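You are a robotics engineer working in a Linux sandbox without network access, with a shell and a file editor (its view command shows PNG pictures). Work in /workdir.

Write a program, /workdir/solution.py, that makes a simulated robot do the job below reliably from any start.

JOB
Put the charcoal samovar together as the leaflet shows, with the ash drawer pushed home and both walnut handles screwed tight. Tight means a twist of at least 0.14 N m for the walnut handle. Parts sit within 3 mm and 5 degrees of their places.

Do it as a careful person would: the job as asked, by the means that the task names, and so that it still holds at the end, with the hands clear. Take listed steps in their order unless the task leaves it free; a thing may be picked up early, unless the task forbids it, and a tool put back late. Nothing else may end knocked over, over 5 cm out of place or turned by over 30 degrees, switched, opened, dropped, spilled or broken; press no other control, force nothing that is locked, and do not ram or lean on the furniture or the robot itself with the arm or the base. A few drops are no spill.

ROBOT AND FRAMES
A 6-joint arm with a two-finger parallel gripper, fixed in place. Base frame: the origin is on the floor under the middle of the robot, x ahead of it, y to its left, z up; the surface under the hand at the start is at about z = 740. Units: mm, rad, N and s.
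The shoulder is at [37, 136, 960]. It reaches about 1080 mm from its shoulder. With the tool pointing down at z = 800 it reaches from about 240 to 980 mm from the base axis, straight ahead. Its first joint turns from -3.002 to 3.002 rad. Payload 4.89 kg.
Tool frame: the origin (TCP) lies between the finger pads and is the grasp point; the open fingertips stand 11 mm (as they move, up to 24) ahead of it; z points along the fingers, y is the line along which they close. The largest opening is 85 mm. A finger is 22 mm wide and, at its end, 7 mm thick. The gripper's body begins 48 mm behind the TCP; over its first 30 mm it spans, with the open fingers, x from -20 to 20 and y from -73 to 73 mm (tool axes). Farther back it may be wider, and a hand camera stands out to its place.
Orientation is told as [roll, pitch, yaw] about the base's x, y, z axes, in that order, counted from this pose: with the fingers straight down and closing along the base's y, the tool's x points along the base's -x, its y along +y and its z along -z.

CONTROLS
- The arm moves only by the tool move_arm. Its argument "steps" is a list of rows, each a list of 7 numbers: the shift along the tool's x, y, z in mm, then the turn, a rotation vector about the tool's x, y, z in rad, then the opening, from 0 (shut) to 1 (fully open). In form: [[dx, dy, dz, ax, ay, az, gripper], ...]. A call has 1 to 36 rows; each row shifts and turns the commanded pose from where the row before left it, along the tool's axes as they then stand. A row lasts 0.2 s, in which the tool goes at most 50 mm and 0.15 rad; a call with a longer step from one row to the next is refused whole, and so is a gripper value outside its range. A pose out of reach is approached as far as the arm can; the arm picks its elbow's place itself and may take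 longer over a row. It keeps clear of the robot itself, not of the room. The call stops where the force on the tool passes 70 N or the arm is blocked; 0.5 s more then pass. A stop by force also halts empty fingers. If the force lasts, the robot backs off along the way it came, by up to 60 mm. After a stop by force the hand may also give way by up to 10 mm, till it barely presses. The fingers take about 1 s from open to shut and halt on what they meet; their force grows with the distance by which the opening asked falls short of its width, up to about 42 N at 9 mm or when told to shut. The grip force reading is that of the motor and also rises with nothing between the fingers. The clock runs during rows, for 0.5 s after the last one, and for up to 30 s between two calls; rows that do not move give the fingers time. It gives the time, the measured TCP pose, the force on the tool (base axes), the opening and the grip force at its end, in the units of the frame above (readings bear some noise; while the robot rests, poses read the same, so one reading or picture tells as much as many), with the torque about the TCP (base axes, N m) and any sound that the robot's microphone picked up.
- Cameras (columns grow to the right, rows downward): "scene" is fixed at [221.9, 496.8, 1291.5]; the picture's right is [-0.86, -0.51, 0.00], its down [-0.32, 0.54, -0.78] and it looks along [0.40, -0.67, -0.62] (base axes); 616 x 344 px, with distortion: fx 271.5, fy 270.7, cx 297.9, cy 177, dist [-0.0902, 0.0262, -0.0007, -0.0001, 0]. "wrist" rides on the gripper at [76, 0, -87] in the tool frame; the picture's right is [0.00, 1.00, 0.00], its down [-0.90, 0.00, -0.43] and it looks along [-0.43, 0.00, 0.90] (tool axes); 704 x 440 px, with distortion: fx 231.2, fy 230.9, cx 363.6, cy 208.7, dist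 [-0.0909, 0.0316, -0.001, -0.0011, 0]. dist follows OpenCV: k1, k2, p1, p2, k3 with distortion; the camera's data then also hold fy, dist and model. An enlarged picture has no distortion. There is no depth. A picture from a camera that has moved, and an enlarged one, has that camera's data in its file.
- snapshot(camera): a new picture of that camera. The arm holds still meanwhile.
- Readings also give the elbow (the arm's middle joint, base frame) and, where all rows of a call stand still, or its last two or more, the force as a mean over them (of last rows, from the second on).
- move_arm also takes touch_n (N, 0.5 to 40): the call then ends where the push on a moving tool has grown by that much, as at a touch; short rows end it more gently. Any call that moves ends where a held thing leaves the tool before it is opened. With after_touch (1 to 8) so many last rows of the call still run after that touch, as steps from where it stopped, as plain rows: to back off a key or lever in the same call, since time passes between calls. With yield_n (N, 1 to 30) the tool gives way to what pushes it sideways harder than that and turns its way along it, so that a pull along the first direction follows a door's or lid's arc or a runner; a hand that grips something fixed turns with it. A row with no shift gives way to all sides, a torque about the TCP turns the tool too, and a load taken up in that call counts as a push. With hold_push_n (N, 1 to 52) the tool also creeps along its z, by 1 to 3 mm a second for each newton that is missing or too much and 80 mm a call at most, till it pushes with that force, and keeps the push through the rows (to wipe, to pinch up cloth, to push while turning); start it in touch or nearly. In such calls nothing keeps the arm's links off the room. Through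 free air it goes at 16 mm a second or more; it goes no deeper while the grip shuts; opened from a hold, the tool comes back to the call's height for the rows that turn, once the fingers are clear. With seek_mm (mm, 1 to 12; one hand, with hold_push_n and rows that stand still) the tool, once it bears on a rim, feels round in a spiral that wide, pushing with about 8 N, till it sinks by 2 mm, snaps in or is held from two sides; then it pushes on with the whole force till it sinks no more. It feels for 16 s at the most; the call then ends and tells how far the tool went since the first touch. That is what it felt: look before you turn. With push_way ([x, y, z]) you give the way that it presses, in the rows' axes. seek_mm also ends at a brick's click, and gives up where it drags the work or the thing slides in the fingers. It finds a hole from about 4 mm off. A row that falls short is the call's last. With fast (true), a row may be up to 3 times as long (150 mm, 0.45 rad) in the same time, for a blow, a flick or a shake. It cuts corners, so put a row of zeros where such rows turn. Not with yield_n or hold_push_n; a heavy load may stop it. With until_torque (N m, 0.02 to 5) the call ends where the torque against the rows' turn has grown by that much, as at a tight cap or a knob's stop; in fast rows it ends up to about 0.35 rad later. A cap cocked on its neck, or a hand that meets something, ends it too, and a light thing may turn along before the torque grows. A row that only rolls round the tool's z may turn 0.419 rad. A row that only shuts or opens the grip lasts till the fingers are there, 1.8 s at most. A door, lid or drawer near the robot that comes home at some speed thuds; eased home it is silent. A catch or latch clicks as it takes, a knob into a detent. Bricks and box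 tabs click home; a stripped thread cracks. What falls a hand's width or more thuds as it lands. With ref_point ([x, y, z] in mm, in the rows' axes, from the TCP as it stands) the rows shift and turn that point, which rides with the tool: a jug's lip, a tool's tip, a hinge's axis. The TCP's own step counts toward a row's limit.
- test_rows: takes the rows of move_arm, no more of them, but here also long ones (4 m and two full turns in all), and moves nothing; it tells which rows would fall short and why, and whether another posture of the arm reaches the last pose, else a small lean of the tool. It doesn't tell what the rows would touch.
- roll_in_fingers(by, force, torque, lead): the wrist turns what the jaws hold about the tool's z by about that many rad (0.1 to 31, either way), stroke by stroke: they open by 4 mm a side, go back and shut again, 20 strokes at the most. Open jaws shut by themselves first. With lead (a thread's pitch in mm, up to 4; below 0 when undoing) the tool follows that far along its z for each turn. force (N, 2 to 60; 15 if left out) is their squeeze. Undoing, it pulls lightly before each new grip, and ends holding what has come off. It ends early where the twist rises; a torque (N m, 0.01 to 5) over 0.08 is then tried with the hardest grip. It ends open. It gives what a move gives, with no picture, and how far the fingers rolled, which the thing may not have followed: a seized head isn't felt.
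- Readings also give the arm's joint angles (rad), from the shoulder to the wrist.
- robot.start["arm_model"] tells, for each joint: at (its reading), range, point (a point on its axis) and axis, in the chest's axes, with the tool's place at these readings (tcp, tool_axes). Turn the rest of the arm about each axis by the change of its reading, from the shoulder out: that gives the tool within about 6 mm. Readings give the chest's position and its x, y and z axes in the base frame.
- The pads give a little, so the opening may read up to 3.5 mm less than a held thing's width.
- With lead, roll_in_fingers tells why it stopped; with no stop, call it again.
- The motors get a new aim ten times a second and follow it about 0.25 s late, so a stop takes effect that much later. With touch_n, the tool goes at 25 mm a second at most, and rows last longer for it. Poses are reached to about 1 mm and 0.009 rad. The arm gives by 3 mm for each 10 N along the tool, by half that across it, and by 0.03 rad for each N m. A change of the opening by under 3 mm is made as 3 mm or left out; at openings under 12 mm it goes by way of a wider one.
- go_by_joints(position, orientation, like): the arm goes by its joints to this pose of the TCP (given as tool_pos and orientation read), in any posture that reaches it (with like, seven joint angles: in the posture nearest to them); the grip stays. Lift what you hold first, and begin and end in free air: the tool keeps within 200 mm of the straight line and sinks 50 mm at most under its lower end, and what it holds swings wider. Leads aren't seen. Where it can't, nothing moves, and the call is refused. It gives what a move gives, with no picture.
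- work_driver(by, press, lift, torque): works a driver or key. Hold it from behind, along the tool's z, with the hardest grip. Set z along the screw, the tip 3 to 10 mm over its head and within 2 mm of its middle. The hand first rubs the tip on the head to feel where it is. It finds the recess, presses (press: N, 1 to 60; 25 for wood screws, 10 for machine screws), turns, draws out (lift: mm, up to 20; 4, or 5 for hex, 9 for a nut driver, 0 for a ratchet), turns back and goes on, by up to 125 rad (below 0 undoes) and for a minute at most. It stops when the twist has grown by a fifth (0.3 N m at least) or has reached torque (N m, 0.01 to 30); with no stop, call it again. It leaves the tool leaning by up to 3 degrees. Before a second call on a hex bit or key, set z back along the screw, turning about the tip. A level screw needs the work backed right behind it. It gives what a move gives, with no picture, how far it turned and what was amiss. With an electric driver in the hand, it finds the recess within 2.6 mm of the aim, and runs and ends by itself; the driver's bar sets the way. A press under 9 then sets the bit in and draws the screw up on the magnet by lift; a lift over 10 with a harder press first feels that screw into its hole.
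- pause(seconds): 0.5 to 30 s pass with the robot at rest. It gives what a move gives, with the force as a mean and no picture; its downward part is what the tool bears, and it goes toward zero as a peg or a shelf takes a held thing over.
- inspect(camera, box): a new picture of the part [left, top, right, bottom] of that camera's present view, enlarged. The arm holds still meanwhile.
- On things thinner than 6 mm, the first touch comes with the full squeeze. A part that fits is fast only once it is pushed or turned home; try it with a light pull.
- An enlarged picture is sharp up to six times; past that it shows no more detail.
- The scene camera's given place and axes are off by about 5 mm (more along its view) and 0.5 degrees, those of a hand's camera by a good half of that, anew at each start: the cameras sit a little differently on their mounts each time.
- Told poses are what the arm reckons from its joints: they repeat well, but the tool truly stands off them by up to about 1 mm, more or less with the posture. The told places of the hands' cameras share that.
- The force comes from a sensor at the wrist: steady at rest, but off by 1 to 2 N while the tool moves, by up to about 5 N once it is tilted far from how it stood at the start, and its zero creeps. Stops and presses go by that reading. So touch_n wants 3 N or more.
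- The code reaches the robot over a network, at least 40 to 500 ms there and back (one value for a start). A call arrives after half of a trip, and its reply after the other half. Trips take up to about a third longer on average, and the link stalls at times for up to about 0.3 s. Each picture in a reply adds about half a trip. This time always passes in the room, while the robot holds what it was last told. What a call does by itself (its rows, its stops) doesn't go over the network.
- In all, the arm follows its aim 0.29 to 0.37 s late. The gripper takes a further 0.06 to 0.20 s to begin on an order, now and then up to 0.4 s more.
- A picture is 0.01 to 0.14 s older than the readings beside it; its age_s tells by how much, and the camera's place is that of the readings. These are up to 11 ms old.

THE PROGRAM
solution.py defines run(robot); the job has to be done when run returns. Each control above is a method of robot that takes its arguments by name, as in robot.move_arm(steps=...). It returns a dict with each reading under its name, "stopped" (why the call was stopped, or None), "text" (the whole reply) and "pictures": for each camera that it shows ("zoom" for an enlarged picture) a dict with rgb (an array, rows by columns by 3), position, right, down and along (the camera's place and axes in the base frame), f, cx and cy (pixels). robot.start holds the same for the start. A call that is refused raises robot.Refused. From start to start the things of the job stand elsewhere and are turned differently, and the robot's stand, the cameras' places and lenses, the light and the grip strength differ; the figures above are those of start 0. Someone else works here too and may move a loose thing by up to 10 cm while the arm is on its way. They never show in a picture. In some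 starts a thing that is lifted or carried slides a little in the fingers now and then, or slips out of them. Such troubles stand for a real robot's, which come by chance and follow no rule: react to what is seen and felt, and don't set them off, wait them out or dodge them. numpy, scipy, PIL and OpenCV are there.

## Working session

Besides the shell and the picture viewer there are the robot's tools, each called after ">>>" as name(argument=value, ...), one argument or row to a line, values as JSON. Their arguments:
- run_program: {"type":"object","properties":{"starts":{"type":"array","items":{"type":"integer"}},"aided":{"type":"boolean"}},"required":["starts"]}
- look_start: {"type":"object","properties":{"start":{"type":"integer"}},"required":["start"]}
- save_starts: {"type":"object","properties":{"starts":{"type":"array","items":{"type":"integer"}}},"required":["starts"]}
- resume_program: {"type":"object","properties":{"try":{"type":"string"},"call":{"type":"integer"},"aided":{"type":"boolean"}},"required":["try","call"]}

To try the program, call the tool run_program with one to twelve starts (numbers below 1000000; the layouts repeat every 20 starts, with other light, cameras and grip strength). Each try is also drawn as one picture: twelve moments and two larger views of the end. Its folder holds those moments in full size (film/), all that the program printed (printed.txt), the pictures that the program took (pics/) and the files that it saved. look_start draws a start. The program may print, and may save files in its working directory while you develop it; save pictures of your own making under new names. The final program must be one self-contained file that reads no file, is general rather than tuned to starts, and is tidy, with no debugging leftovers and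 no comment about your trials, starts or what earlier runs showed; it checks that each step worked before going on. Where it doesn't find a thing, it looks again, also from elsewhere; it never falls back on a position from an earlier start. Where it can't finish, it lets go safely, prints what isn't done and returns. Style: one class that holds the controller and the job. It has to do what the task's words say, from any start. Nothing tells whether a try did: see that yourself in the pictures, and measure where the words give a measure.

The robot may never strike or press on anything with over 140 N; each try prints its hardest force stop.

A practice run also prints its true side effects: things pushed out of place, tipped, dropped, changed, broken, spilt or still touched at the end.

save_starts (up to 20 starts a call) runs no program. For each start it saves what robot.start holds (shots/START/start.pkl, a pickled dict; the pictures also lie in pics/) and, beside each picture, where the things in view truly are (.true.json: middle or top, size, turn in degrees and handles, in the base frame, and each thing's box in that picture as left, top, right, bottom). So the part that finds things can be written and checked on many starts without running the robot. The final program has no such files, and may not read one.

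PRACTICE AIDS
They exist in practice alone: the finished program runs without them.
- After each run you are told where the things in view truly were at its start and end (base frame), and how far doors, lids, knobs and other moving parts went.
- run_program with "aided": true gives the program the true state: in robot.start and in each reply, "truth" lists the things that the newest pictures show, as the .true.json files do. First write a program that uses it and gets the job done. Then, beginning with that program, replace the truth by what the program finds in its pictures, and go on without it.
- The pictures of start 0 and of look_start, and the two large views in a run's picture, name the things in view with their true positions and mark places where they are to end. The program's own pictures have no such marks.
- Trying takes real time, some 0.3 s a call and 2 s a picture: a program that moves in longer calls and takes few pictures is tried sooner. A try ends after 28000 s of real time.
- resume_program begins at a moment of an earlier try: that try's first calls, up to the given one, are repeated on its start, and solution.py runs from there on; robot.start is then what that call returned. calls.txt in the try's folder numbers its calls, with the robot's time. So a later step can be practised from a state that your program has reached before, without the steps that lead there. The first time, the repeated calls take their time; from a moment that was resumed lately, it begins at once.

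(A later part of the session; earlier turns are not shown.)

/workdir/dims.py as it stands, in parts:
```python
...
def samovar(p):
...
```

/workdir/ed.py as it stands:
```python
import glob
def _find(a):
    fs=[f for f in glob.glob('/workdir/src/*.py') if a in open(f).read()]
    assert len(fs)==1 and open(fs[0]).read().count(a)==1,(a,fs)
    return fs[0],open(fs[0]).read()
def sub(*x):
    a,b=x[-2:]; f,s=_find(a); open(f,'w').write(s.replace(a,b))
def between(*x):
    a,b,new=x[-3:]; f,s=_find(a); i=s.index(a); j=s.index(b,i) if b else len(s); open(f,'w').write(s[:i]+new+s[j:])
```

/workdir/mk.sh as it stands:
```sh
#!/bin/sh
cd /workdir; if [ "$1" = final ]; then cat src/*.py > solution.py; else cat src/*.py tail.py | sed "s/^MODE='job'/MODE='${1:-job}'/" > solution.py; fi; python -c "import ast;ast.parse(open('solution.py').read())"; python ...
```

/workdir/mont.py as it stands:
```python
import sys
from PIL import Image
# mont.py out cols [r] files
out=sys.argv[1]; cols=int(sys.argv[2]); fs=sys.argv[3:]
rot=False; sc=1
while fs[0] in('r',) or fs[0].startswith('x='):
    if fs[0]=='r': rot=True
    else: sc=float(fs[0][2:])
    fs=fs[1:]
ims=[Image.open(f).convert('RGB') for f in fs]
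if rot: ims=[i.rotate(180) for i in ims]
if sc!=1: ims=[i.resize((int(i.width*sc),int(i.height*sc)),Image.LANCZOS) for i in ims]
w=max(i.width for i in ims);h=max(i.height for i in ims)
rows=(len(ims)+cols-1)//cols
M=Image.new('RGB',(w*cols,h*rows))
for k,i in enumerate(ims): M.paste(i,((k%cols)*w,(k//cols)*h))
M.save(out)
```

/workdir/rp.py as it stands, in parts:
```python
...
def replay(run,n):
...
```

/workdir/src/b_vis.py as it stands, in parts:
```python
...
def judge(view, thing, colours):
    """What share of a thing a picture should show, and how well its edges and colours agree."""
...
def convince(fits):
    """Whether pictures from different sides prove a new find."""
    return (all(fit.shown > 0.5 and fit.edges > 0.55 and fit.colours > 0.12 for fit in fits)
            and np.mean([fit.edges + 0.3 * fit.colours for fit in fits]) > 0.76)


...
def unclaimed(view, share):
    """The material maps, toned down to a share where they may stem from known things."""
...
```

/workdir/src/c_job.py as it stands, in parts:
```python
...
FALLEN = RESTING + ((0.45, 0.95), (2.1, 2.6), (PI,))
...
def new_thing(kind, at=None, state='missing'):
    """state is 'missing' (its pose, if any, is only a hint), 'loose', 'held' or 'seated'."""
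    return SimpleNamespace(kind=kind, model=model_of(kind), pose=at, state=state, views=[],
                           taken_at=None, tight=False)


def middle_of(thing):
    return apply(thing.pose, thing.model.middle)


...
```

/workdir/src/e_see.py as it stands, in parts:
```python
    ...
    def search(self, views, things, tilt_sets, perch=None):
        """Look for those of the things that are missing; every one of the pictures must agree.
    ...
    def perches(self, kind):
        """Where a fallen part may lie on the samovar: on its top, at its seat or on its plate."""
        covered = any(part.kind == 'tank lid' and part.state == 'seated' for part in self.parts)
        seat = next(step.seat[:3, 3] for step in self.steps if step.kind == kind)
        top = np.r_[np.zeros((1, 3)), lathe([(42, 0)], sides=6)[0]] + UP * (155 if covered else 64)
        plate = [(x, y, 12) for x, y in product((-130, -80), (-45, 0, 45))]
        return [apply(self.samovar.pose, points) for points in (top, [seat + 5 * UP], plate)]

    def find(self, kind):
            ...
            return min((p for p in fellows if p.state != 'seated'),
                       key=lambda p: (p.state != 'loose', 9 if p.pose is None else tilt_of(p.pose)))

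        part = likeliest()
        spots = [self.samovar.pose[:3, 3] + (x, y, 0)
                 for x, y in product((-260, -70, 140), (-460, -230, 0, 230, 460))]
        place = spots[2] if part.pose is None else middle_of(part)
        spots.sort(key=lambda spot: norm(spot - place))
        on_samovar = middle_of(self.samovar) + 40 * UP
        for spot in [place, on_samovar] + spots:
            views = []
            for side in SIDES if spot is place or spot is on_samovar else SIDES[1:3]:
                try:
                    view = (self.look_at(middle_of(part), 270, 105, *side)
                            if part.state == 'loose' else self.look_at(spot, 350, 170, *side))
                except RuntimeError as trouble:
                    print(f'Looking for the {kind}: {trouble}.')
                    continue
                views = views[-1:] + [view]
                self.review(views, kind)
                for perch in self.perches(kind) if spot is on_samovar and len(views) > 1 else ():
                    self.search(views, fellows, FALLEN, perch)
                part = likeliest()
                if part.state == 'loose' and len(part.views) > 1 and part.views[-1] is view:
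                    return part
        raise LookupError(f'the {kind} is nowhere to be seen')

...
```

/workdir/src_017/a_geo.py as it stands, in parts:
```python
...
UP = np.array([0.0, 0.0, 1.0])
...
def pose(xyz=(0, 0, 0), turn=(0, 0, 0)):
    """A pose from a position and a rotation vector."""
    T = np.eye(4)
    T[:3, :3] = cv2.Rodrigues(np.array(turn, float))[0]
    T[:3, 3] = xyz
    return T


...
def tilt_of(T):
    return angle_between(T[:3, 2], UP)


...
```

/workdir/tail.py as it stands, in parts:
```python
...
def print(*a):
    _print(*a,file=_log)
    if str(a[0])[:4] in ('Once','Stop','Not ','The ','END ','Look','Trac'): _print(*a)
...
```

```bash
cd /workdir && cat tail.py; cat res.py; cat rp.py
```

```text
# ===== development only =====
import pickle, time, traceback
MODE='job'
_KIND={'charcoal samovar':'samovar','slate fittings tray':'tray','slate samovar tray':'tray','enamel teapot':'teapot','enamel teapot lid':'teapot lid'}
_log=open('log.txt','w',buffering=1); _print=print
def print(*a):
    _print(*a,file=_log)
    if str(a[0])[:4] in ('Once','Stop','Not ','The ','END ','Look','Trac'): _print(*a)
def _f(v): return np.round(np.asarray(v,float),1).tolist()
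class Spy:
    def __init__(s,robot): s.r=robot; s.start=robot.start; s.Refused=robot.Refused; s.n=0; s.truth=robot.start.get('truth'); s.before=None; s.clock=0
    def __getattr__(s,name):
        def call(**k):
            if s.before and name!='inspect': s.before()
            r=getattr(s.r,name)(**k); s.n+=1
            s.clock=r.get('clock',s.clock)
            if r.get('truth'): s.truth=r['truth']
            if name!='inspect':
                print(f"   #{s.n} t{s.clock:.0f} {name} n{len(k.get('steps',[]))} { {a:b for a,b in k.items() if a!='steps'} or ''} {r['tool_pos']} {r['orientation']} F{r['contact_force']} gap {r['finger_gap']} {r.get('fingers rolled','')} {str(r['stopped'] or '')[:70]} {[l for l in r['text'].splitlines() if 'sound' in l.lower() or 'hear' in l.lower()] or ''}")
            return r
        return call
_judge=judge
class Dev(SamovarBuilder):
    def __init__(s,robot):
        super().__init__(Spy(robot)); s.last=None; s.np=0; s.robot.before=s.dump; s.first={k:v for k,v in robot.start.items() if k not in('truth','pictures')}; s.first['pictures']={'wrist':dict(s.lens,rgb=np.zeros((*s.lens['rgb'].shape[:2],0)))}
    def picture(s,points):
        s.dump(); v=super().picture(points); s.last=v; v.mount_error=s.mount_error; s.np+=1; s.t0=time.process_time()
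        print(f'   #{s.robot.n} picture {s.np} f={v.focal:.0f}')
        pickle.dump(dict(image=v.image.astype(np.float16),camera=v.camera,focal=v.focal,centre=v.centre,tool=s.tool,gap=s.reading['finger_gap'],table=s.table,mount_error=s.mount_error,gains=s.gains,call=s.robot.n,start=s.first,seats=[t.seat for t in s.steps],done=[t.part is not None for t in s.steps],truth=s.robot.truth,
            things=[(t.kind,t.state,t.pose) for t in s.solids()],grip=s.grip and vars(s.grip)),open(f'v{s.np:03d}.pkl','wb'))
        return v
    def dump(s):
        v,s.last=s.last,None
        if v is None: return
        im=np.ascontiguousarray(v.image.clip(0,255).astype(np.uint8)); txt=[]
        for t in s.solids():
            if t.state=='missing': continue
            _,uv,_,_=outline(v,t.model,inv(v.camera)@t.pose,screen_triangles(v,t),500)
            for u in uv: cv2.circle(im,(int(u[0]*16),int(u[1]*16)),10,{'loose':(0,255,0),'held':(255,0,255),'seated':(0,255,255)}[t.state],-1,cv2.LINE_AA,4)
            j=judge(v,t,v.colours)
            if j.shown>0.08: txt.append(f'{t.kind[-6:]}:{t.state[0]} s{j.shown:.2f} e{j.edges:.2f} c{j.colours:.2f} {s.err(t)}')
        print(f'      cpu {time.process_time()-s.t0:.1f} | '+' | '.join(txt))
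        im=np.ascontiguousarray(im[::-1,::-1,::-1]); cv2.putText(im,str(s.np),(8,24),0,0.8,(255,255,255),2); cv2.imwrite(f'o{s.np:03d}.jpg',im)
    def err(s,t):
        c=[x for x in s.robot.truth or [] if _KIND.get(x['name'],x['name'])==t.kind]
        if not c: return ''
        m=middle_of(t)
        x=min(c,key=lambda x:norm(m-x['centre']))
        return f"d{_f(m-x['centre'])} t{np.degrees(tilt_of(t.pose)):.0f}/{x['tilt']}"
    def pick(s,part,grip):
        print(f'PICK {part.kind} {_f(part.pose[:3,3])} tilt {tilt_of(part.pose):.2f} cost {grip.cost:.2f} open {grip.opening} {course_of(part.pose@grip.tool)[3:].round(2)} -> {course_of(grip.goal@grip.tool)[3:].round(2)}')
        super().pick(part,grip)
    def measure_in_hand(s,view):
        a=s.in_hand; super().measure_in_hand(view); p=apply(a,s.held.model.middle)
        print('      in hand shift',_f(apply(s.in_hand,s.held.model.middle)-p),'turn',turn_of(s.in_hand@inv(a)).round(3))
    def check_samovar(s,view,least):
        a=s.samovar.pose; r=super().check_samovar(view,least); print('      samovar',r,_f(s.samovar.pose[:3,3]-a[:3,3]),turn_of(s.samovar.pose@inv(a))[2].round(4)); return r
    def push_home(s,step,left):
        r=super().push_home(step,left); print('      push_home',r,'off seat',_f(s.held.pose[:3,3]-s.seat_of(step)[:3,3])); return r
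    def sits(s,part,step):
        r=super().sits(part,step); seat=s.samovar.pose@step.seat
        if s.off_seat(part,step)[0]<30: print('SEATED',r,part.kind,'off',_f(part.pose[:3,3]-seat[:3,3]),turn_of(inv(nearest_alike(part.kind,seat,part.pose))@part.pose).round(3))
        return r
    def take_reply(s,reply,aim=None):
        if aim is not None and not reply['stopped'] and norm(aim[:3,3]-reply['tool_pos'])>2: print('      LAG',_f(reply['tool_pos']-aim[:3,3]),reply['text'][-200:].replace('\n',' / ') if norm(aim[:3,3]-reply['tool_pos'])>5 else '')
        super().take_reply(reply,aim)
    def calibrate(s):
        r=super().calibrate(); print('CALIB',r,_f(s.samovar.pose[:3,3]),_f(s.mount_error[:3,3]),turn_of(s.mount_error).round(4)); return r
STATE=None
def resumed(robot):
    import base64; z=pickle.loads(base64.b64decode(STATE)); now=robot.start; robot=Spy(robot); robot.start=z['start']
    d=Dev(robot); d.robot=robot; robot.before=d.dump; d.table=z['table']; d.mount_error=z['mount_error']; d.gains=z['gains']; d.opening=z['gap']
    for k,state,P in z['things']:
        t=next(t for t in [d.samovar,d.holder,*d.trays,*d.parts] if t.kind==k and t.pose is None); t.pose=P; t.state=state; t.tight=state=='seated'; t.taken_at=P
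    d.take_reply(robot.pause(seconds=0.5)); d.survey=lambda: None
    for t,P in zip(d.steps,z['seats'] or []): t.seat=P
    d.steps=d.steps[z['span'][0]:z['span'][1]]
    return d
def run(robot):
    d=resumed(robot) if STATE else Dev(robot)
    if 'top' in MODE: d.steps=d.steps[5:]
    if 'low' in MODE: d.steps=d.steps[:5]
    try: d.survey() if MODE=='survey' else d.run()
    except Exception: print(traceback.format_exc())
    d.dump(); print('END clock',d.robot.clock,'cpu',time.process_time())
if MODE.startswith('drop'):
    _rng=np.random.default_rng(int(time.time()*1000)%100000)
    _travel,_call=Dev.travel,Spy.__getattr__
    def _t(s,goal):
        p=s.held
        if p is not None and not getattr(p,'dropped',False) and _rng.random()<(0.8 if 'late' not in MODE else 1.0 if 'low' in MODE else 0.6): s.robot.__dict__['drop']=(s.grip.width+14)/85
        if p is not None: p.dropped=True
        _travel(s,goal)
    def _c(s,name):
        f=_call(s,name); o=s.__dict__.get('drop')
        if name!='move_arm' or not o: return f
        def call(steps):
            s.drop=None; k=int(_rng.integers(int(len(steps)*0.55) if 'late' in MODE else 3,max(len(steps)-3,5))); print('Once DROP at row',k,'of',len(steps))
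            r=f(steps=steps[:k]+[x[:6]+[min(o,1)] for x in steps[k:k+2]]); return dict(r,stopped='the held thing left the tool')
        return call
    Dev.travel=_t; Spy.__getattr__=_c
    def _screw(s):
        part,s.held=s.held,None; s.take_reply(s.robot.roll_in_fingers(by=4,force=15,torque=TIGHT,lead=1.0)); part.tight=True; s.held,s.grip.opening=part,s.reading['finger_gap']
        for st in s.steps:
            if st.kind==part.kind and s.off_seat(part,st)[0]<12: st.seat=st.seat@pose((0,0,5.3))
    Dev.screw_tight=_screw
    _do=Dev.do_step
    def _d(s,step):
        try: _do(s,step)
        except LookupError as e:
            print('Stopped step:',e); s.give_up_hold()
            if step.kind in('fire pipe','pierced crown','teapot'): raise
    Dev.do_step=_d; Dev.look_over=lambda s: [setattr(t,'part',t.part or t) for t in s.steps]
# res.py run n first last [mode]: build solution.py to resume at picture n
import sys,pickle,base64,os,re,numpy as np
from scipy.spatial.transform import Rotation
run,n,a,b=sys.argv[1],*map(int,sys.argv[2:5]); os.system('./mk.sh '+(sys.argv[5] if len(sys.argv)>5 else 'job'))
d=pickle.load(open(f'runs/{run}/v{n:03d}.pkl','rb')); log=open(f'runs/{run}/log.txt').read()
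if 'start' not in d:
    st=pickle.load(open(f"shots/{run.split('start')[1]}/start.pkl",'rb')); w=st['pictures']['wrist']; st['pictures']={'wrist':dict(w,rgb=np.zeros((*w['rgb'].shape[:2],0)))}; st.pop('truth',0)
    m=re.findall(r'CALIB True \[.*?\] (\[.*?\]) \[(.*?)\]',log)[-1]; E=np.eye(4); E[:3,3]=eval(m[0]); E[:3,:3]=Rotation.from_rotvec([float(x) for x in m[1].split()]).as_matrix()
    d.update(start=st,mount_error=E,gains=None,seats=None)
d.pop('image'); d.pop('truth'); d.pop('grip'); d['span']=(a,b)
s=open('solution.py').read().replace('\nSTATE=None\n','\nSTATE=%r\n'%base64.b64encode(pickle.dumps(d)).decode()); open('solution.py','w').write(s)
print('call',re.search(r'#(\d+) picture %d '%n,log).group(1))
exec(open('/workdir/plan.py').read().split("if __name__")[0])
def replay(run,n):
    d=pickle.load(open(f'/workdir/runs/{run}/v{n:03d}.pkl','rb'))
    st=pickle.load(open(f"/workdir/shots/{int(run.split('start')[1])%20}/start.pkl",'rb'))
    b=SamovarBuilder(SimpleNamespace(start=st,Refused=KeyError)); b.table=d['table']
    for k,state,P in d['things']:
        t=next(t for t in [b.samovar,b.holder,*b.trays,*b.parts] if t.kind==k and t.pose is None); t.pose=P; t.state=state
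        if state=='held': b.held=t; b.in_hand=inv(d['tool'])@P; b.grip=SimpleNamespace(**d['grip'])
    T=d['tool']; b.reading=dict(st,tool_pos=T[:3,3],orientation=Rotation.from_matrix((T@inv(pointing(0)))[:3,:3]).as_euler('xyz'),finger_gap=d['gap']); b.aim=T
    im=d['image'].astype(np.float32)
    hand=SimpleNamespace(kind='hand',state='',model=hand_of(int(round(d['gap']))).in_view,pose=T)
    v=SimpleNamespace(image=im,camera=d['camera'],focal=d['focal'],centre=d['centre'],size=np.array(im.shape[1::-1]),edges=edge_maps(vivid(im)),colours=material_maps(im),screens=[hand]+[t for t in b.solids() if t.state!='missing' and t.kind!='tray'])
    return b,v,d
```

```bash
cd /workdir && grep -n "DROP\|PICK\|Once\|Stopped\|SEATED\|END\|Look" runs/019_start14/log.txt | cut -c1-220; echo; grep -n "DROP\|PICK\|Once\|Stopped\|SEATED\|END\|Look" runs/019_start12/log.txt | cut -c1-220
```

```text
38:PICK fire pipe [560.1, -330.4, 743.3] tilt 0.00 cost 0.05 open 58 [ 0. -0. -0.] -> [ 0. -0.  0.]
47:Once DROP at row 19 of 30
49:Once more: the fire pipe slipped.
55:PICK fire pipe [718.1, -119.5, 757.2] tilt 1.56 cost 1.81 open 58 [-1.81  0.75 -0.18] -> [-0.    0.   -0.79]
78:PICK fire pipe [701.0, -185.1, 739.3] tilt 0.00 cost 0.06 open 58 [ 0.04  0.   -0.  ] -> [ 0. -0.  0.]
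101:SEATED True fire pipe off [-0.3, 0.1, -0.7] [-0.001  0.007 -0.   ]
106:PICK tank lid [539.9, 378.9, 743.3] tilt 0.00 cost 0.05 open 74 [ 0. -0. -0.] -> [ 0. -0. -0.]
115:Once DROP at row 17 of 29
117:Once more: the tank lid slipped.
123:PICK tank lid [653.2, 154.7, 747.2] tilt 0.16 cost 1.40 open 74 [-0.44 -0.04  0.01] -> [ 0.    0.   -0.16]
151:SEATED True tank lid off [-0.7, -0.7, -0.3] [-0.  0.  0.]
156:PICK pierced crown [555.3, -180.1, 743.3] tilt 0.00 cost 0.06 open 82 [ 0.04 -0.    0.  ] -> [ 0. -0. -0.]
165:Once DROP at row 14 of 22
167:Once more: the pierced crown slipped.
179:PICK pierced crown [557.0, -270.4, 777.7] tilt 3.13 cost 2.85 open 82 [-0.17 -0.09 -0.63] -> [ 0.   -0.    0.94]
202:PICK pierced crown [580.9, -314.2, 748.9] tilt 0.23 cost 0.06 open 82 [-0.04 -0.01 -0.23] -> [ 0. -0. -0.]
227:SEATED True pierced crown off [0.4, -0.1, -0.3] [ 0.002 -0.002  0.   ]
232:PICK teapot [431.8, 270.2, 743.3] tilt 0.00 cost 0.08 open 74 [ 0.08 -0.    0.  ] -> [ 0. -0. -0.]
241:Once DROP at row 23 of 27
243:Once more: the teapot slipped.
266:SEATED False teapot off [-6.8, 9.9, 6.3] [ 0.312  0.227 -0.014]
267:PICK teapot [686.7, 40.5, 958.7] tilt 0.39 cost 0.51 open 74 [-0.8   0.31  0.23] -> [-0.78 -0.   -0.  ]
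296:SEATED True teapot off [0.2, 0.4, -0.3] [ 0.001  0.002 -0.004]
301:PICK teapot lid [566.0, 247.5, 743.3] tilt 0.00 cost 0.06 open 38 [ 0.03 -0.   -0.  ] -> [ 0. -0. -0.]
310:Once DROP at row 22 of 26
312:Once more: the teapot lid slipped.
456:Stopped step: the teapot lid is nowhere to be seen
459:END clock 1140.3 cpu 396.188803073

38:PICK fire pipe [568.9, -480.7, 744.1] tilt 0.00 cost 0.06 open 58 [-0.02 -0.    0.  ] -> [ 0. -0. -0.]
47:Once DROP at row 19 of 30
49:Once more: the fire pipe slipped.
61:PICK fire pipe [713.6, -366.3, 758.0] tilt 1.57 cost 3.95 open 58 [-1.23 -0.2  -0.35] -> [-2.36  0.89 -0.89]
83:PICK fire pipe [687.8, -303.4, 740.1] tilt 0.00 cost 0.05 open 58 [ 0.01 -0.   -0.  ] -> [ 0. -0. -0.]
106:SEATED True fire pipe off [-1.0, -0.4, -0.7] [0.008 0.005 0.   ]
111:PICK tank lid [524.7, 224.4, 744.4] tilt 0.00 cost 0.06 open 74 [-0.02  0.   -0.  ] -> [ 0. -0. -0.]
134:SEATED True tank lid off [0.1, 0.0, 0.1] [-0.002  0.002 -0.   ]
139:PICK pierced crown [569.8, -330.5, 744.1] tilt 0.00 cost 0.06 open 82 [-0.02 -0.    0.  ] -> [ 0. -0. -0.]
148:Once DROP at row 16 of 22
150:Once more: the pierced crown slipped.
156:PICK pierced crown [637.8, -185.6, 752.2] tilt 0.00 cost 1.08 open 82 [ 0.79  0.44 -0.44] -> [-0.   -0.   -0.63]
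179:PICK pierced crown [551.5, -360.8, 744.2] tilt 0.00 cost 0.07 open 82 [ 0.05 -0.    0.  ] -> [ 0. -0. -0.]
207:SEATED True pierced crown off [0.3, -0.3, -0.9] [-0.008  0.002  0.   ]
212:PICK teapot [417.1, 115.6, 744.2] tilt 0.00 cost 0.08 open 74 [ 0.08 -0.    0.  ] -> [ 0. -0. -0.]
221:Once DROP at row 14 of 27
223:Once more: the teapot slipped.
229:PICK teapot [575.7, -37.1, 748.4] tilt 0.35 cost 0.60 open 74 [-1.65 -0.35  0.02] -> [-1.31 -0.   -0.  ]
253:SEATED True teapot off [-0.7, 0.7, -0.8] [ 0.009  0.003 -0.001]
258:PICK teapot lid [551.5, 93.2, 744.2] tilt 0.00 cost 0.05 open 38 [ 0.01 -0.   -0.  ] -> [ 0. -0. -0.]
269:Once more: the fingers missed the teapot lid.
275:PICK teapot lid [469.3, 88.3, 744.2] tilt 0.00 cost 0.05 open 38 [-0.  0.  0.] -> [ 0. -0. -0.]
284:Once DROP at row 20 of 26
286:Once more: the teapot lid slipped.
392:PICK teapot lid [712.6, 392.1, 740.2] tilt 0.00 cost 0.05 open 38 [-0.  0.  0.] -> [ 0. -0. -0.]
425:SEATED True teapot lid off [-0.1, -0.6, -0.5] [0.001 0.002 0.   ]
428:END clock 956.2 cpu 421.743636376
```

```bash
cd /workdir && sed -n 300,345p runs/019_start14/log.txt | cut -c1-420; echo ......; sed -n 256,276p runs/019_start12/log.txt | cut -c1-420
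```

```text
   #202 picture 55 f=481
PICK teapot lid [566.0, 247.5, 743.3] tilt 0.00 cost 0.06 open 38 [ 0.03 -0.   -0.  ] -> [ 0. -0. -0.]
      cpu 0.3 | amovar:l s0.27 e0.84 c0.99 d[0.0, 0.5, 1.0] t0/0 | tray:l s0.48 e0.90 c0.80 d[0.7, 0.5, -0.2] t0/0 | ot lid:l s1.00 e0.88 c0.82 d[0.0, 0.5, -0.7] t0/0
   #203 t733 move_arm n10  [565.6, 247.7, 924.6] [0.0, 0.0, 0.028] F[-0.7, -0.8, 0.9] gap 38.5   
   #204 t738 move_arm n19 {'touch_n': 8} [565.6, 247.8, 834.0] [0.0, 0.0, 0.028] F[0.1, -0.7, 1.0] gap 38.5   
   #205 picture 56 f=748
      cpu 0.1 | tray:l s0.24 e0.85 c0.81 d[0.7, 0.5, -0.2] t0/0 | ot lid:l s1.00 e0.89 c0.88 d[0.4, 0.8, -0.7] t0/0
   #206 t741 move_arm n4  [566.2, 247.8, 820.0] [0.0, 0.0, 0.028] F[-0.1, -0.3, 0.9] gap 38.5   
   #207 t744 move_arm n8 {'touch_n': 6} [566.2, 247.9, 786.1] [0.0, 0.002, 0.017] F[-0.4, -0.7, 1.2] gap 38.5   
   #208 t746 move_arm n2  [566.2, 247.9, 786.2] [0.0, 0.002, 0.019] F[-0.3, -0.9, 1.2] gap 15.5   
Once DROP at row 22 of 26
   #209 t752 move_arm n24  [694.7, 30.9, 1082.0] [0.004, 0.005, 0.002] F[-0.6, -0.9, 1.0] gap 30.2   
Once more: the teapot lid slipped.
   #210 t756 move_arm n10  [612.0, 31.6, 1068.4] [-0.002, -0.3, -0.004] F[0.0, -1.1, 0.4] gap 85.3   
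   #211 t758 move_arm n3 {'touch_n': 8} [612.0, 31.0, 1060.5] [-0.002, -0.3, -0.004] F[-0.1, -0.5, 0.3] gap 85.3   
   #212 picture 57 f=438
      cpu 0.1 | amovar:l s0.43 e0.82 c0.96 d[0.0, 0.5, 1.0] t0/0 | tray:l s0.30 e0.88 c0.85 d[0.7, 0.5, -0.2] t0/0 | tray:l s0.21 e0.88 c0.84 d[1.3, 0.4, -5.2] t0/0 | nk lid:s s0.79 e0.80 c0.72 d[0.8, -0.1, -0.9] t0/0 |  crown:s s0.24 e0.62 c0.10 d[-0.1, -0.5, -0.9] t0/0 | teapot:s s0.29 e0.77 c0.73 d[0.7, 0.2, -0.9] t0/0
   #213 t763 move_arm n14  [637.0, -28.4, 1060.8] [-0.002, -0.3, 0.801] F[-0.5, 0.2, 0.3] gap 85.3   
   #214 picture 58 f=439
      cpu 3.0 | amovar:l s0.45 e0.78 c0.92 d[0.0, 0.5, 1.0] t0/0 | tray:l s0.59 e0.91 c0.80 d[21.7, 584.5, -5.2] t0/0 | nk lid:s s0.79 e0.78 c0.88 d[0.8, -0.1, -0.9] t0/0 |  crown:s s0.31 e0.56 c0.35 d[-0.1, -0.5, -0.9] t0/0 | teapot:s s0.31 e0.73 c0.74 d[0.7, 0.2, -0.9] t0/0
   #215 t772 move_arm n20  [636.9, 90.0, 1060.9] [-0.002, -0.302, -0.796] F[-0.5, -0.7, 0.3] gap 85.3   
   #216 picture 59 f=438
      cpu 0.2 | amovar:l s0.48 e0.81 c0.91 d[0.0, 0.5, 1.0] t0/0 | tray:l s0.56 e0.84 c0.73 d[-19.7, -583.6, -0.2] t0/0 | handle:l s0.29 e0.81 c0.80 d[0.5, -0.4, -1.0] t91/90 | handle:l s0.48 e0.73 c0.88 d[0.8, 0.2, -0.7] t0/0 | nk lid:s s0.82 e0.80 c0.61 d[0.8, -0.1, -0.9] t0/0 |  crown:s s0.35 e0.60 c0.10 d[-0.1, -0.5, -0.9] t0/0 | teapot:s s0.27 e0.73 c0.73 d[0.7, 0.2, -0.9] t0/0
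   #217 t777 move_arm n14  [733.3, 31.5, 1064.5] [0.005, 0.098, -0.003] F[-1.1, -0.7, 1.1] gap 85.3   
   #218 picture 60 f=433
      cpu 0.2 | amovar:l s0.21 e0.80 c0.98 d[0.0, 0.5, 1.0] t0/0 | tray:l s0.37 e0.92 c0.77  | tray:l s0.34 e0.87 c0.78  | nk lid:s s0.26 e0.80 c0.74 d[0.8, -0.1, -0.9] t0/0 | teapot:s s1.00 e0.56 c0.76 d[0.7, 0.2, -0.9] t0/0
   #219 t782 move_arm n14  [572.8, -21.3, 1000.6] [-0.002, -0.595, 0.403] F[-0.1, -0.7, 0.1] gap 85.3   
   #220 t784 move_arm n4 {'touch_n': 8} [573.0, -21.3, 988.7] [0.0, -0.604, 0.401] F[0.0, -0.5, -0.1] gap 85.3   
   #221 picture 61 f=385
      cpu 2.8 | amovar:l s0.63 e0.80 c0.81 d[0.0, 0.5, 1.0] t0/0 | tray:l s0.45 e0.92 c0.76 d[0.7, 0.5, -0.2] t0/0 | nk lid:s s0.91 e0.69 c0.79 d[0.8, -0.1, -0.9] t0/0 |  crown:s s0.19 e0.66 c0.70 d[-0.1, -0.5, -0.9] t0/0
   #222 t791 move_arm n12  [590.4, 29.9, 1107.1] [0.002, -0.3, -0.004] F[-0.6, -0.9, 0.6] gap 85.3   
   #223 picture 62 f=385
      cpu 0.1 | amovar:l s0.43 e0.80 c0.92 d[0.0, 0.5, 1.0] t0/0 | tray:l s0.40 e0.89 c0.82  | tray:l s0.37 e0.90 c0.80  | handle:l s0.32 e0.81 c0.71 d[0.5, -0.4, -1.0] t91/90 | handle:l s0.13 e0.80 c0.57 d[0.8, 0.2, -0.7] t0/0 | nk lid:s s0.79 e0.78 c0.76 d[0.8, -0.1, -0.9] t0/0 |  crown:s s0.22 e0.60 c0.04 d[-0.1, -0.5, -0.9] t0/0 | teapot:s s0.82 e0.69 c0.82 d[0.7, 0.2, -0.9] t0/0
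   #224 t796 move_arm n14  [608.5, -12.5, 1107.3] [0.002, -0.3, 0.804] F[-0.5, -0.7, 0.1] gap 85.3   
   #225 picture 63 f=386
      cpu 20.9 | amovar:l s0.46 e0.77 c0.91 d[0.0, 0.5, 1.0] t0/0 | tray:l s0.86 e0.92 c0.82  | p bowl:l s0.47 e0.82 c0.86 d[0.3, -0.1, -0.8] t0/0 | nk lid:s s0.76 e0.80 c0.92 d[0.8, -0.1, -0.9] t0/0 |  crown:s s0.26 e0.61 c0.13 d[-0.1, -0.5, -0.9] t0/0 | teapot:s s0.88 e0.60 c0.86 d[0.7, 0.2, -0.9] t0/0
   #226 t823 move_arm n20  [608.1, 73.9, 1107.1] [-0.007, -0.302, -0.796] F[-0.6, -0.7, 0.1] gap 85.3   
   #227 picture 64 f=386
      cpu 17.1 | amovar:l s0.47 e0.78 c0.95 d[0.0, 0.5, 1.0] t0/0 | tray:l s0.77 e0.89 c0.70  | drawer:l s0.71 e0.79 c0.62 d[1.1, 0.2, -0.9] t0/0 | ap key:l s1.00 e0.65 c0.37 d[0.1, 0.1, -1.0] t0/0 | handle:l s1.00 e0.74 c0.59 d[0.5, -0.4, -1.0] t91/90 | handle:l s1.00 e0.77 c0.69 d[0.8, 0.2, -0.7] t0/0 | nk lid:s s0.79 e0.79 c0.61 d[0.8, -0.1, -0.9] t0/0 |  crown:s s0.23 e0.53 c0.01 d[-0.1, -0.5, -0.9] t0/0 | teapot
   #228 t844 move_arm n14  [693.1, 30.8, 1112.2] [0.002, 0.094, 0.0] F[-0.4, -0.4, 1.2] gap 85.3   
   #229 picture 65 f=385
      cpu 14.8 | amovar:l s0.26 e0.78 c0.91 d[0.0, 0.5, 1.0] t0/0 | tray:l s0.54 e0.95 c0.78  | tray:l s0.48 e0.92 c0.80  | handle:l s1.00 e0.82 c0.60 d[0.5, -0.4, -1.0] t91/90 | handle:l s1.00 e0.81 c0.75 d[0.8, 0.2, -0.7] t0/0 | nk lid:s s0.43 e0.82 c0.77 d[0.8, -0.1, -0.9] t0/0 | teapot:s s1.00 e0.64 c0.86 d[0.7, 0.2, -0.9] t0/0
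   #230 t864 move_arm n14  [529.5, -20.7, 1083.3] [0.004, -0.595, 0.396] F[0.5, -0.5, -0.5] gap 85.3   
   #231 t866 move_arm n3 {'touch_n': 8} [528.5, -21.4, 1078.3] [0.004, -0.603, 0.396] F[-0.1, -0.3, -0.4] gap 85.3   
   #232 picture 66 f=386
      cpu 19.0 | amovar:l s0.58 e0.79 c0.82 d[0.0, 0.5, 1.0] t0/0 | tray:l s0.60 e0.90 c0.79 d[21.7, 584.5, -5.2] t0/0 | tray:l s0.14 e0.93 c0.92 d[1.3, 0.4, -5.2] t0/0 | nk lid:s s0.88 e0.76 c0.78 d[0.8, -0.1, -0.9] t0/0 |  crown:s s0.54 e0.57 c0.39 d[-0.1, -0.5, -0.9] t0/0 | teapot:s s0.73 e0.69 c0.80 d[0.7, 0.2, -0.9] t0/0
......
   #170 t579 move_arm n4 {'touch_n': 8} [526.5, 92.5, 940.1] [0.002, -0.302, 0.002] F[0.4, 0.7, 1.0] gap 85.3   
   #171 picture 47 f=483
PICK teapot lid [551.5, 93.2, 744.2] tilt 0.00 cost 0.05 open 38 [ 0.01 -0.   -0.  ] -> [ 0. -0. -0.]
      cpu 0.3 | amovar:l s0.27 e0.80 c0.99 d[-0.3, 1.2, 1.9] t0/0 | tray:l s0.48 e0.88 c0.82 d[-0.6, -0.1, 0.4] t0/0 | ot lid:l s1.00 e0.85 c0.74 d[0.5, 0.2, 0.2] t0/0
   #172 t583 move_arm n10  [551.7, 93.2, 924.7] [-0.003, 0.004, 0.002] F[-0.1, 0.7, 0.8] gap 37.4   
   #173 t588 move_arm n19 {'touch_n': 8} [551.9, 93.0, 836.5] [-0.003, 0.004, 0.002] F[-0.1, 0.9, 1.0] gap 37.4   
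   #174 picture 48 f=752
      cpu 0.1 | tray:l s0.25 e0.71 c0.79 d[-0.6, -0.1, 0.4] t0/0 | ot lid:l s1.00 e0.85 c0.82 d[0.8, 0.6, 0.4] t0/0
   #175 t590 move_arm n4  [551.1, 93.8, 821.1] [0.003, -0.005, 0.009] F[0.3, 0.8, 1.5] gap 37.4   
   #176 t593 move_arm n8 {'touch_n': 6} [552.7, 93.9, 786.4] [-0.005, 0.003, 0.009] F[-0.1, 0.5, 1.1] gap 37.4   
   #177 t595 move_arm n2  [552.4, 94.0, 786.4] [-0.005, 0.005, 0.009] F[-0.2, 0.4, 1.2] gap 0.0   
   #178 t597 move_arm n2  [552.4, 94.0, 786.4] [-0.005, 0.005, 0.009] F[-0.3, 0.3, 1.2] gap 38.2   
   #179 t600 move_arm n8  [552.2, 93.7, 835.9] [-0.005, 0.005, 0.009] F[0.0, 0.9, 0.9] gap 38.2   
Once more: the fingers missed the teapot lid.
   #180 t603 move_arm n12  [491.2, 93.0, 1011.1] [0.004, -0.302, -0.002] F[0.2, 0.6, 0.5] gap 85.0   
   #181 picture 49 f=386
      cpu 0.1 | amovar:l s0.62 e0.80 c0.83 d[-0.3, 1.2, 1.9] t0/0 | tray:l s0.62 e0.90 c0.79 d[-0.6, -0.1, 0.4] t0/0 | p bowl:l s0.64 e0.88 c0.84 d[0.1, 1.3, 0.1] t0/0
   #182 t608 move_arm n14  [510.2, 50.5, 1011.2] [-0.002, -0.304, 0.799] F[0.0, 1.3, 0.3] gap 85.0   
   #183 picture 50 f=385
PICK teapot lid [469.3, 88.3, 744.2] tilt 0.00 cost 0.05 open 38 [-0.  0.  0.] -> [ 0. -0. -0.]
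      cpu 3.1 | amovar:l s0.49 e0.73 c0.98 d[-0.3, 1.2, 1.9] t0/0 | tray:l s0.96 e0.87 c0.82 d[-0.6, -0.1, 0.4] t0/0 | p bowl:l s1.00 e0.84 c0.82 d[0.1, 1.3, 0.1] t0/0 | ot lid:l s1.00 e0.88 c0.76 d[0.3, 0.3, 0.2] t0/0
```

```bash
cd /workdir && python mont.py m.png 3 runs/019_start14/o06{2,3,4,5,6}.jpg runs/019_start14/o060.jpg && cat g8.py
```

```text
exec(open('/workdir/rp.py').read())
_conv=convince
def convince(fits):
    print([[round(float(x),2) for x in vars(f).values()] for f in fits]); return _conv(fits)
run='017_start10'
for ns in ((1,2),(3,4)):
    b,v2,d=replay(run,ns[1]); _,v1,_=replay(run,ns[0]); v1.screens=v1.screens[:1]+v2.screens[1:]
    hs=[p for p in b.parts if p.kind=='walnut handle']; print([(h.state,h.pose[:3,3].round(1),tilt_of(h.pose)) for h in hs], pickle.load(open(f'runs/{run}/v001.pkl','rb'))['gains'])
    b.search([v1,v2],hs,RESTING)
```

View /workdir/m.png

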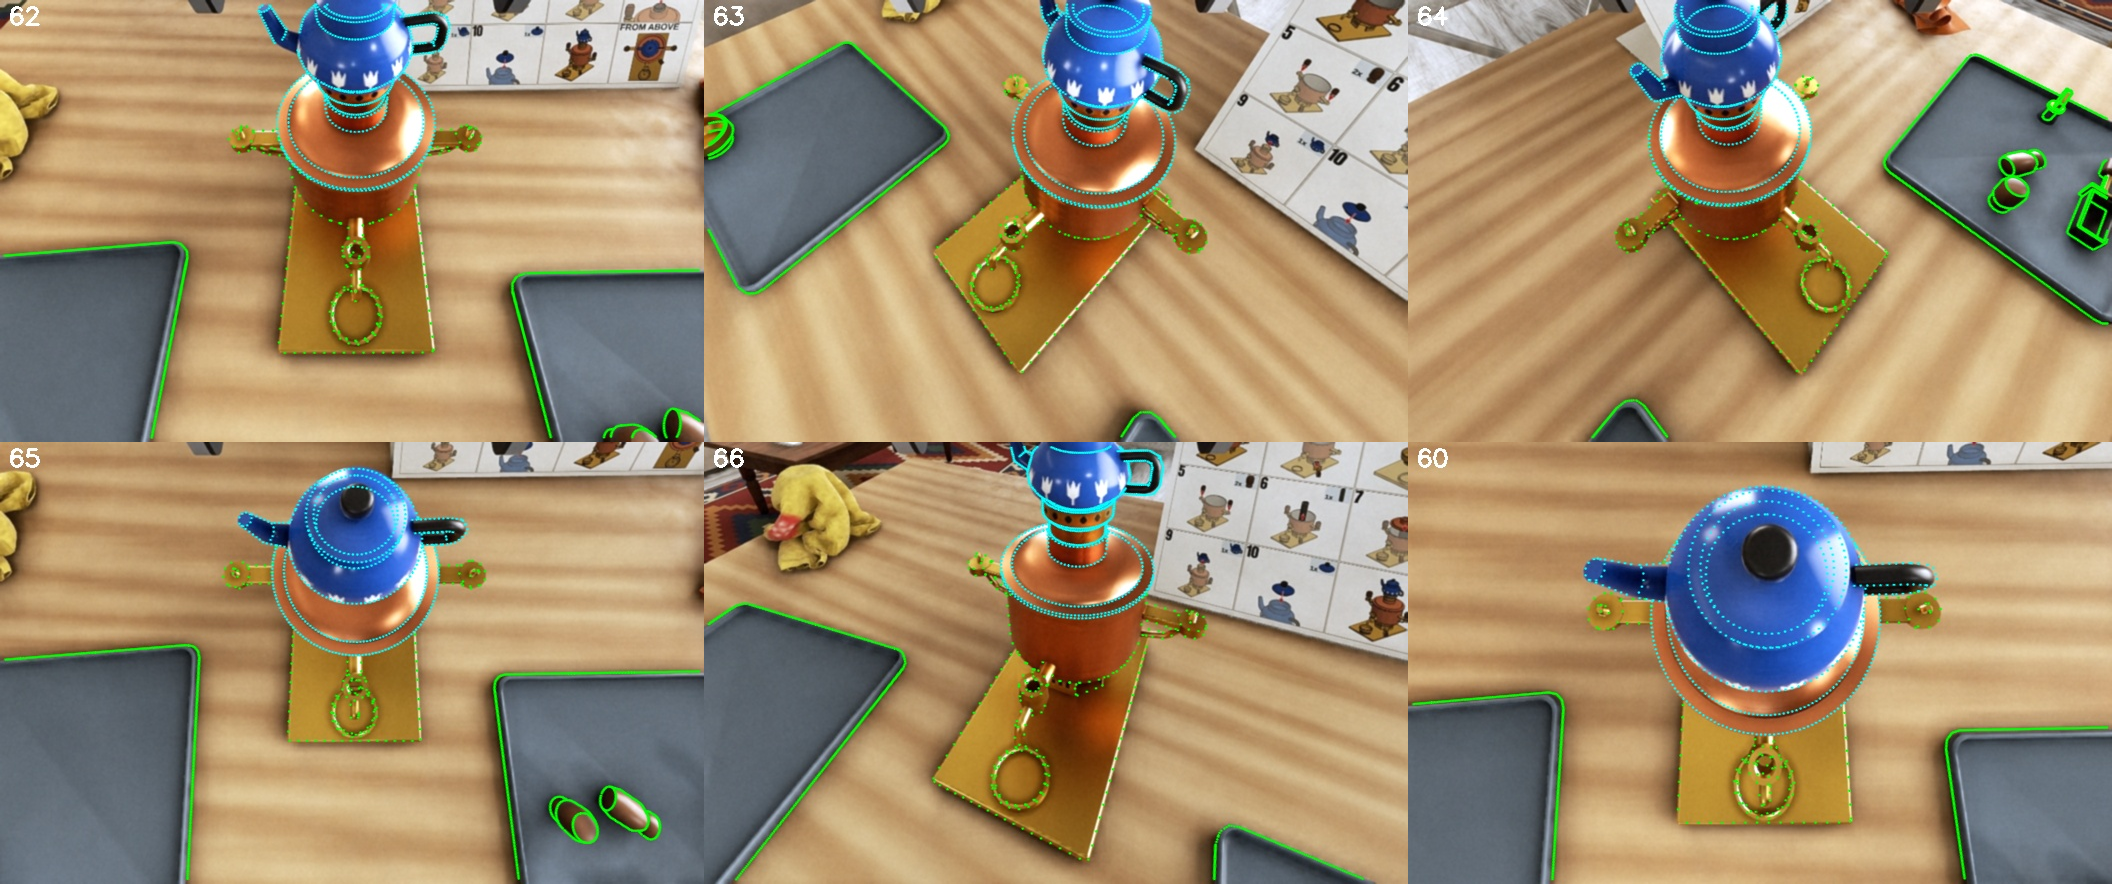

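```bash
cd /workdir && cat > g9.py <<'EOF'
exec(open('/workdir/rp.py').read())
_conv=convince
def convince(fits):
    print([[round(float(x),2) for x in vars(f).values()] for f in fits]); return _conv(fits)
run='019_start14'
b,v2,d=replay(run,65); _,v1,_=replay(run,60); v1.screens=v1.screens[:1]+v2.screens[1:]
hs=[p for p in b.parts if p.kind=='teapot lid']
b.search([v1,v2],hs,FALLEN,b.perches('teapot lid')[1])
print([(h.state,h.pose[:3,3].round(1),tilt_of(h.pose)) for h in hs])
t=new_thing('teapot lid',b.samovar.pose@b.steps[-1].seat)
for v in (v1,v2): print(judge(v,t,v.colours), judge(v,t,unclaimed(v,1)))
import re
for run in ('019_start12','019_start2','019_start4'):
  log=open(f'runs/{run}/log.txt').read()
  for n in range(30,80):
    try: b,v,d=replay(run,n)
    except Exception: continue
    if any(p.kind=='teapot' and p.state=='seated' for p in b.parts):
        lid=b.parts[-1]
        v.screens=[s for s in v.screens if s is not lid]
        t=new_thing('teapot lid',b.samovar.pose@b.steps[-1].seat); j=judge(v,t,v.colours)
        if j.shown>0.5: print(run,n,lid.state,lid.pose[:3,3].round(),j,judge(v,t,unclaimed(v,1)).colours)
EOF
./mk.sh; python g9.py
```

```text
[[1.0, 0.8, 0.06], [1.0, 0.8, 0.08]]
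[[1.0, 0.45, 0.0], [1.0, 0.51, 0.0]]
[[1.0, 0.42, 0.06], [1.0, 0.49, 0.06]]
[[0.95, 0.35, 0.01], [0.95, 0.51, 0.02]]
[[1.0, 0.23, 0.0], [1.0, 0.56, 0.0]]
[[1.0, 0.23, 0.0], [1.0, 0.55, 0.0]]
[[0.99, 0.25, -0.09], [0.99, 0.42, 0.06]]
[[0.99, 0.28, -0.0], [0.99, 0.41, 0.0]]
[('missing', array([694.7,  31.1, 751.4]), 0.004923801643751582)]
namespace(shown=np.float64(1.0), edges=np.float32(0.77842337), colours=0.9280047416687012) namespace(shown=np.float64(1.0), edges=np.float32(0.77842337), colours=0.05910595506429672)
namespace(shown=np.float64(1.0), edges=np.float32(0.8128865), colours=0.9073500633239746) namespace(shown=np.float64(1.0), edges=np.float32(0.8128865), colours=0.08274605870246887)
019_start12 55 missing [ 692. -119.  752.] namespace(shown=np.float64(1.0), edges=np.float32(0.48754254), colours=0.7732913494110107) 7.447019373669978e-18
019_start12 60 missing [ 692. -119.  752.] namespace(shown=np.float64(1.0), edges=np.float32(0.5559629), colours=0.6809306144714355) -0.006898283492773771
019_start2 38 held [ 841.  -69. 1033.] namespace(shown=np.float64(0.8774509803921569), edges=np.float32(0.5223172), colours=0.771230161190033) 0.0741116851568222
019_start2 39 held [ 842.  -69. 1030.] namespace(shown=np.float64(0.9095477386934674), edges=np.float32(0.4723712), colours=0.7322157621383667) 0.06276517361402512
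019_start2 40 loose [ 842.  -70. 1017.] namespace(shown=np.float64(1.0), edges=np.float32(0.78357863), colours=0.8551561236381531) 0.08963825553655624
019_start4 43 held [ 843. -119. 1034.] namespace(shown=np.float64(0.8905472636815921), edges=np.float32(0.36593425), colours=0.7125332951545715) 0.04458943381905556
019_start4 44 loose [ 843. -120. 1016.] namespace(shown=np.float64(1.0), edges=np.float32(0.8083705), colours=0.8861292600631714) 0.09707067906856537
```

```bash
cd /workdir && cat > e_.py <<'EOF'
from ed import *
sub("""    return (all(fit.shown > 0.5 and fit.edges > 0.55 and fit.colours > 0.12 for fit in fits)
""","""    return (all(fit.shown > 0.5 and fit.edges > 0.55
                and fit.colours > (0.04 if fit.edges > 0.75 else 0.12) for fit in fits)
""")
sub("""        on_samovar = middle_of(self.samovar) + 40 * UP
""","""        perches = self.perches(kind)
        on_samovar = (middle_of(self.samovar) + perches[0][0]) / 2 + 50 * UP
""")
sub("""for perch in self.perches(kind) if spot is on_samovar""","""for perch in perches if spot is on_samovar""")
sub("""for points in (top, [seat + 5 * UP], plate)]""","""for points in ([seat + 5 * UP], top, plate)]""")
sub("""on the samovar: on its top, at its seat or on its plate.""","""on the samovar: at its seat, on its top or on its plate.""")
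EOF
python e_.py && sed -i "s/perches('teapot lid')\[1\]/perches('teapot lid')[0]/" g9.py && ./mk.sh && python g9.py | head -12; awk 'length>100' src/*.py; cp -r src src_020
```

```text
[[1.0, 0.8, 0.06], [1.0, 0.8, 0.08]]
[('loose', array([ 693.4,   30.4, 1015. ]), 0.01056439136309778)]
namespace(shown=np.float64(0.9766355140186916), edges=np.float32(0.775768), colours=0.9392155408859253) namespace(shown=np.float64(0.9766355140186916), edges=np.float32(0.775768), colours=0.06210653856396675)
namespace(shown=np.float64(0.986046511627907), edges=np.float32(0.816208), colours=0.9164984822273254) namespace(shown=np.float64(0.986046511627907), edges=np.float32(0.816208), colours=0.08022556453943253)
019_start12 55 missing [ 692. -119.  752.] namespace(shown=np.float64(1.0), edges=np.float32(0.48754254), colours=0.7732913494110107) 7.447019373669978e-18
019_start12 60 missing [ 692. -119.  752.] namespace(shown=np.float64(1.0), edges=np.float32(0.5559629), colours=0.6809306144714355) -0.006898283492773771
019_start2 38 held [ 841.  -69. 1033.] namespace(shown=np.float64(0.8774509803921569), edges=np.float32(0.5223172), colours=0.771230161190033) 0.0741116851568222
019_start2 39 held [ 842.  -69. 1030.] namespace(shown=np.float64(0.9095477386934674), edges=np.float32(0.4723712), colours=0.7322157621383667) 0.06276517361402512
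019_start2 40 loose [ 842.  -70. 1017.] namespace(shown=np.float64(1.0), edges=np.float32(0.78357863), colours=0.8551561236381531) 0.08963825553655624
019_start4 43 held [ 843. -119. 1034.] namespace(shown=np.float64(0.8905472636815921), edges=np.float32(0.36593425), colours=0.7125332951545715) 0.04458943381905556
019_start4 44 loose [ 843. -120. 1016.] namespace(shown=np.float64(1.0), edges=np.float32(0.8083705), colours=0.8861292600631714) 0.09707067906856537
```

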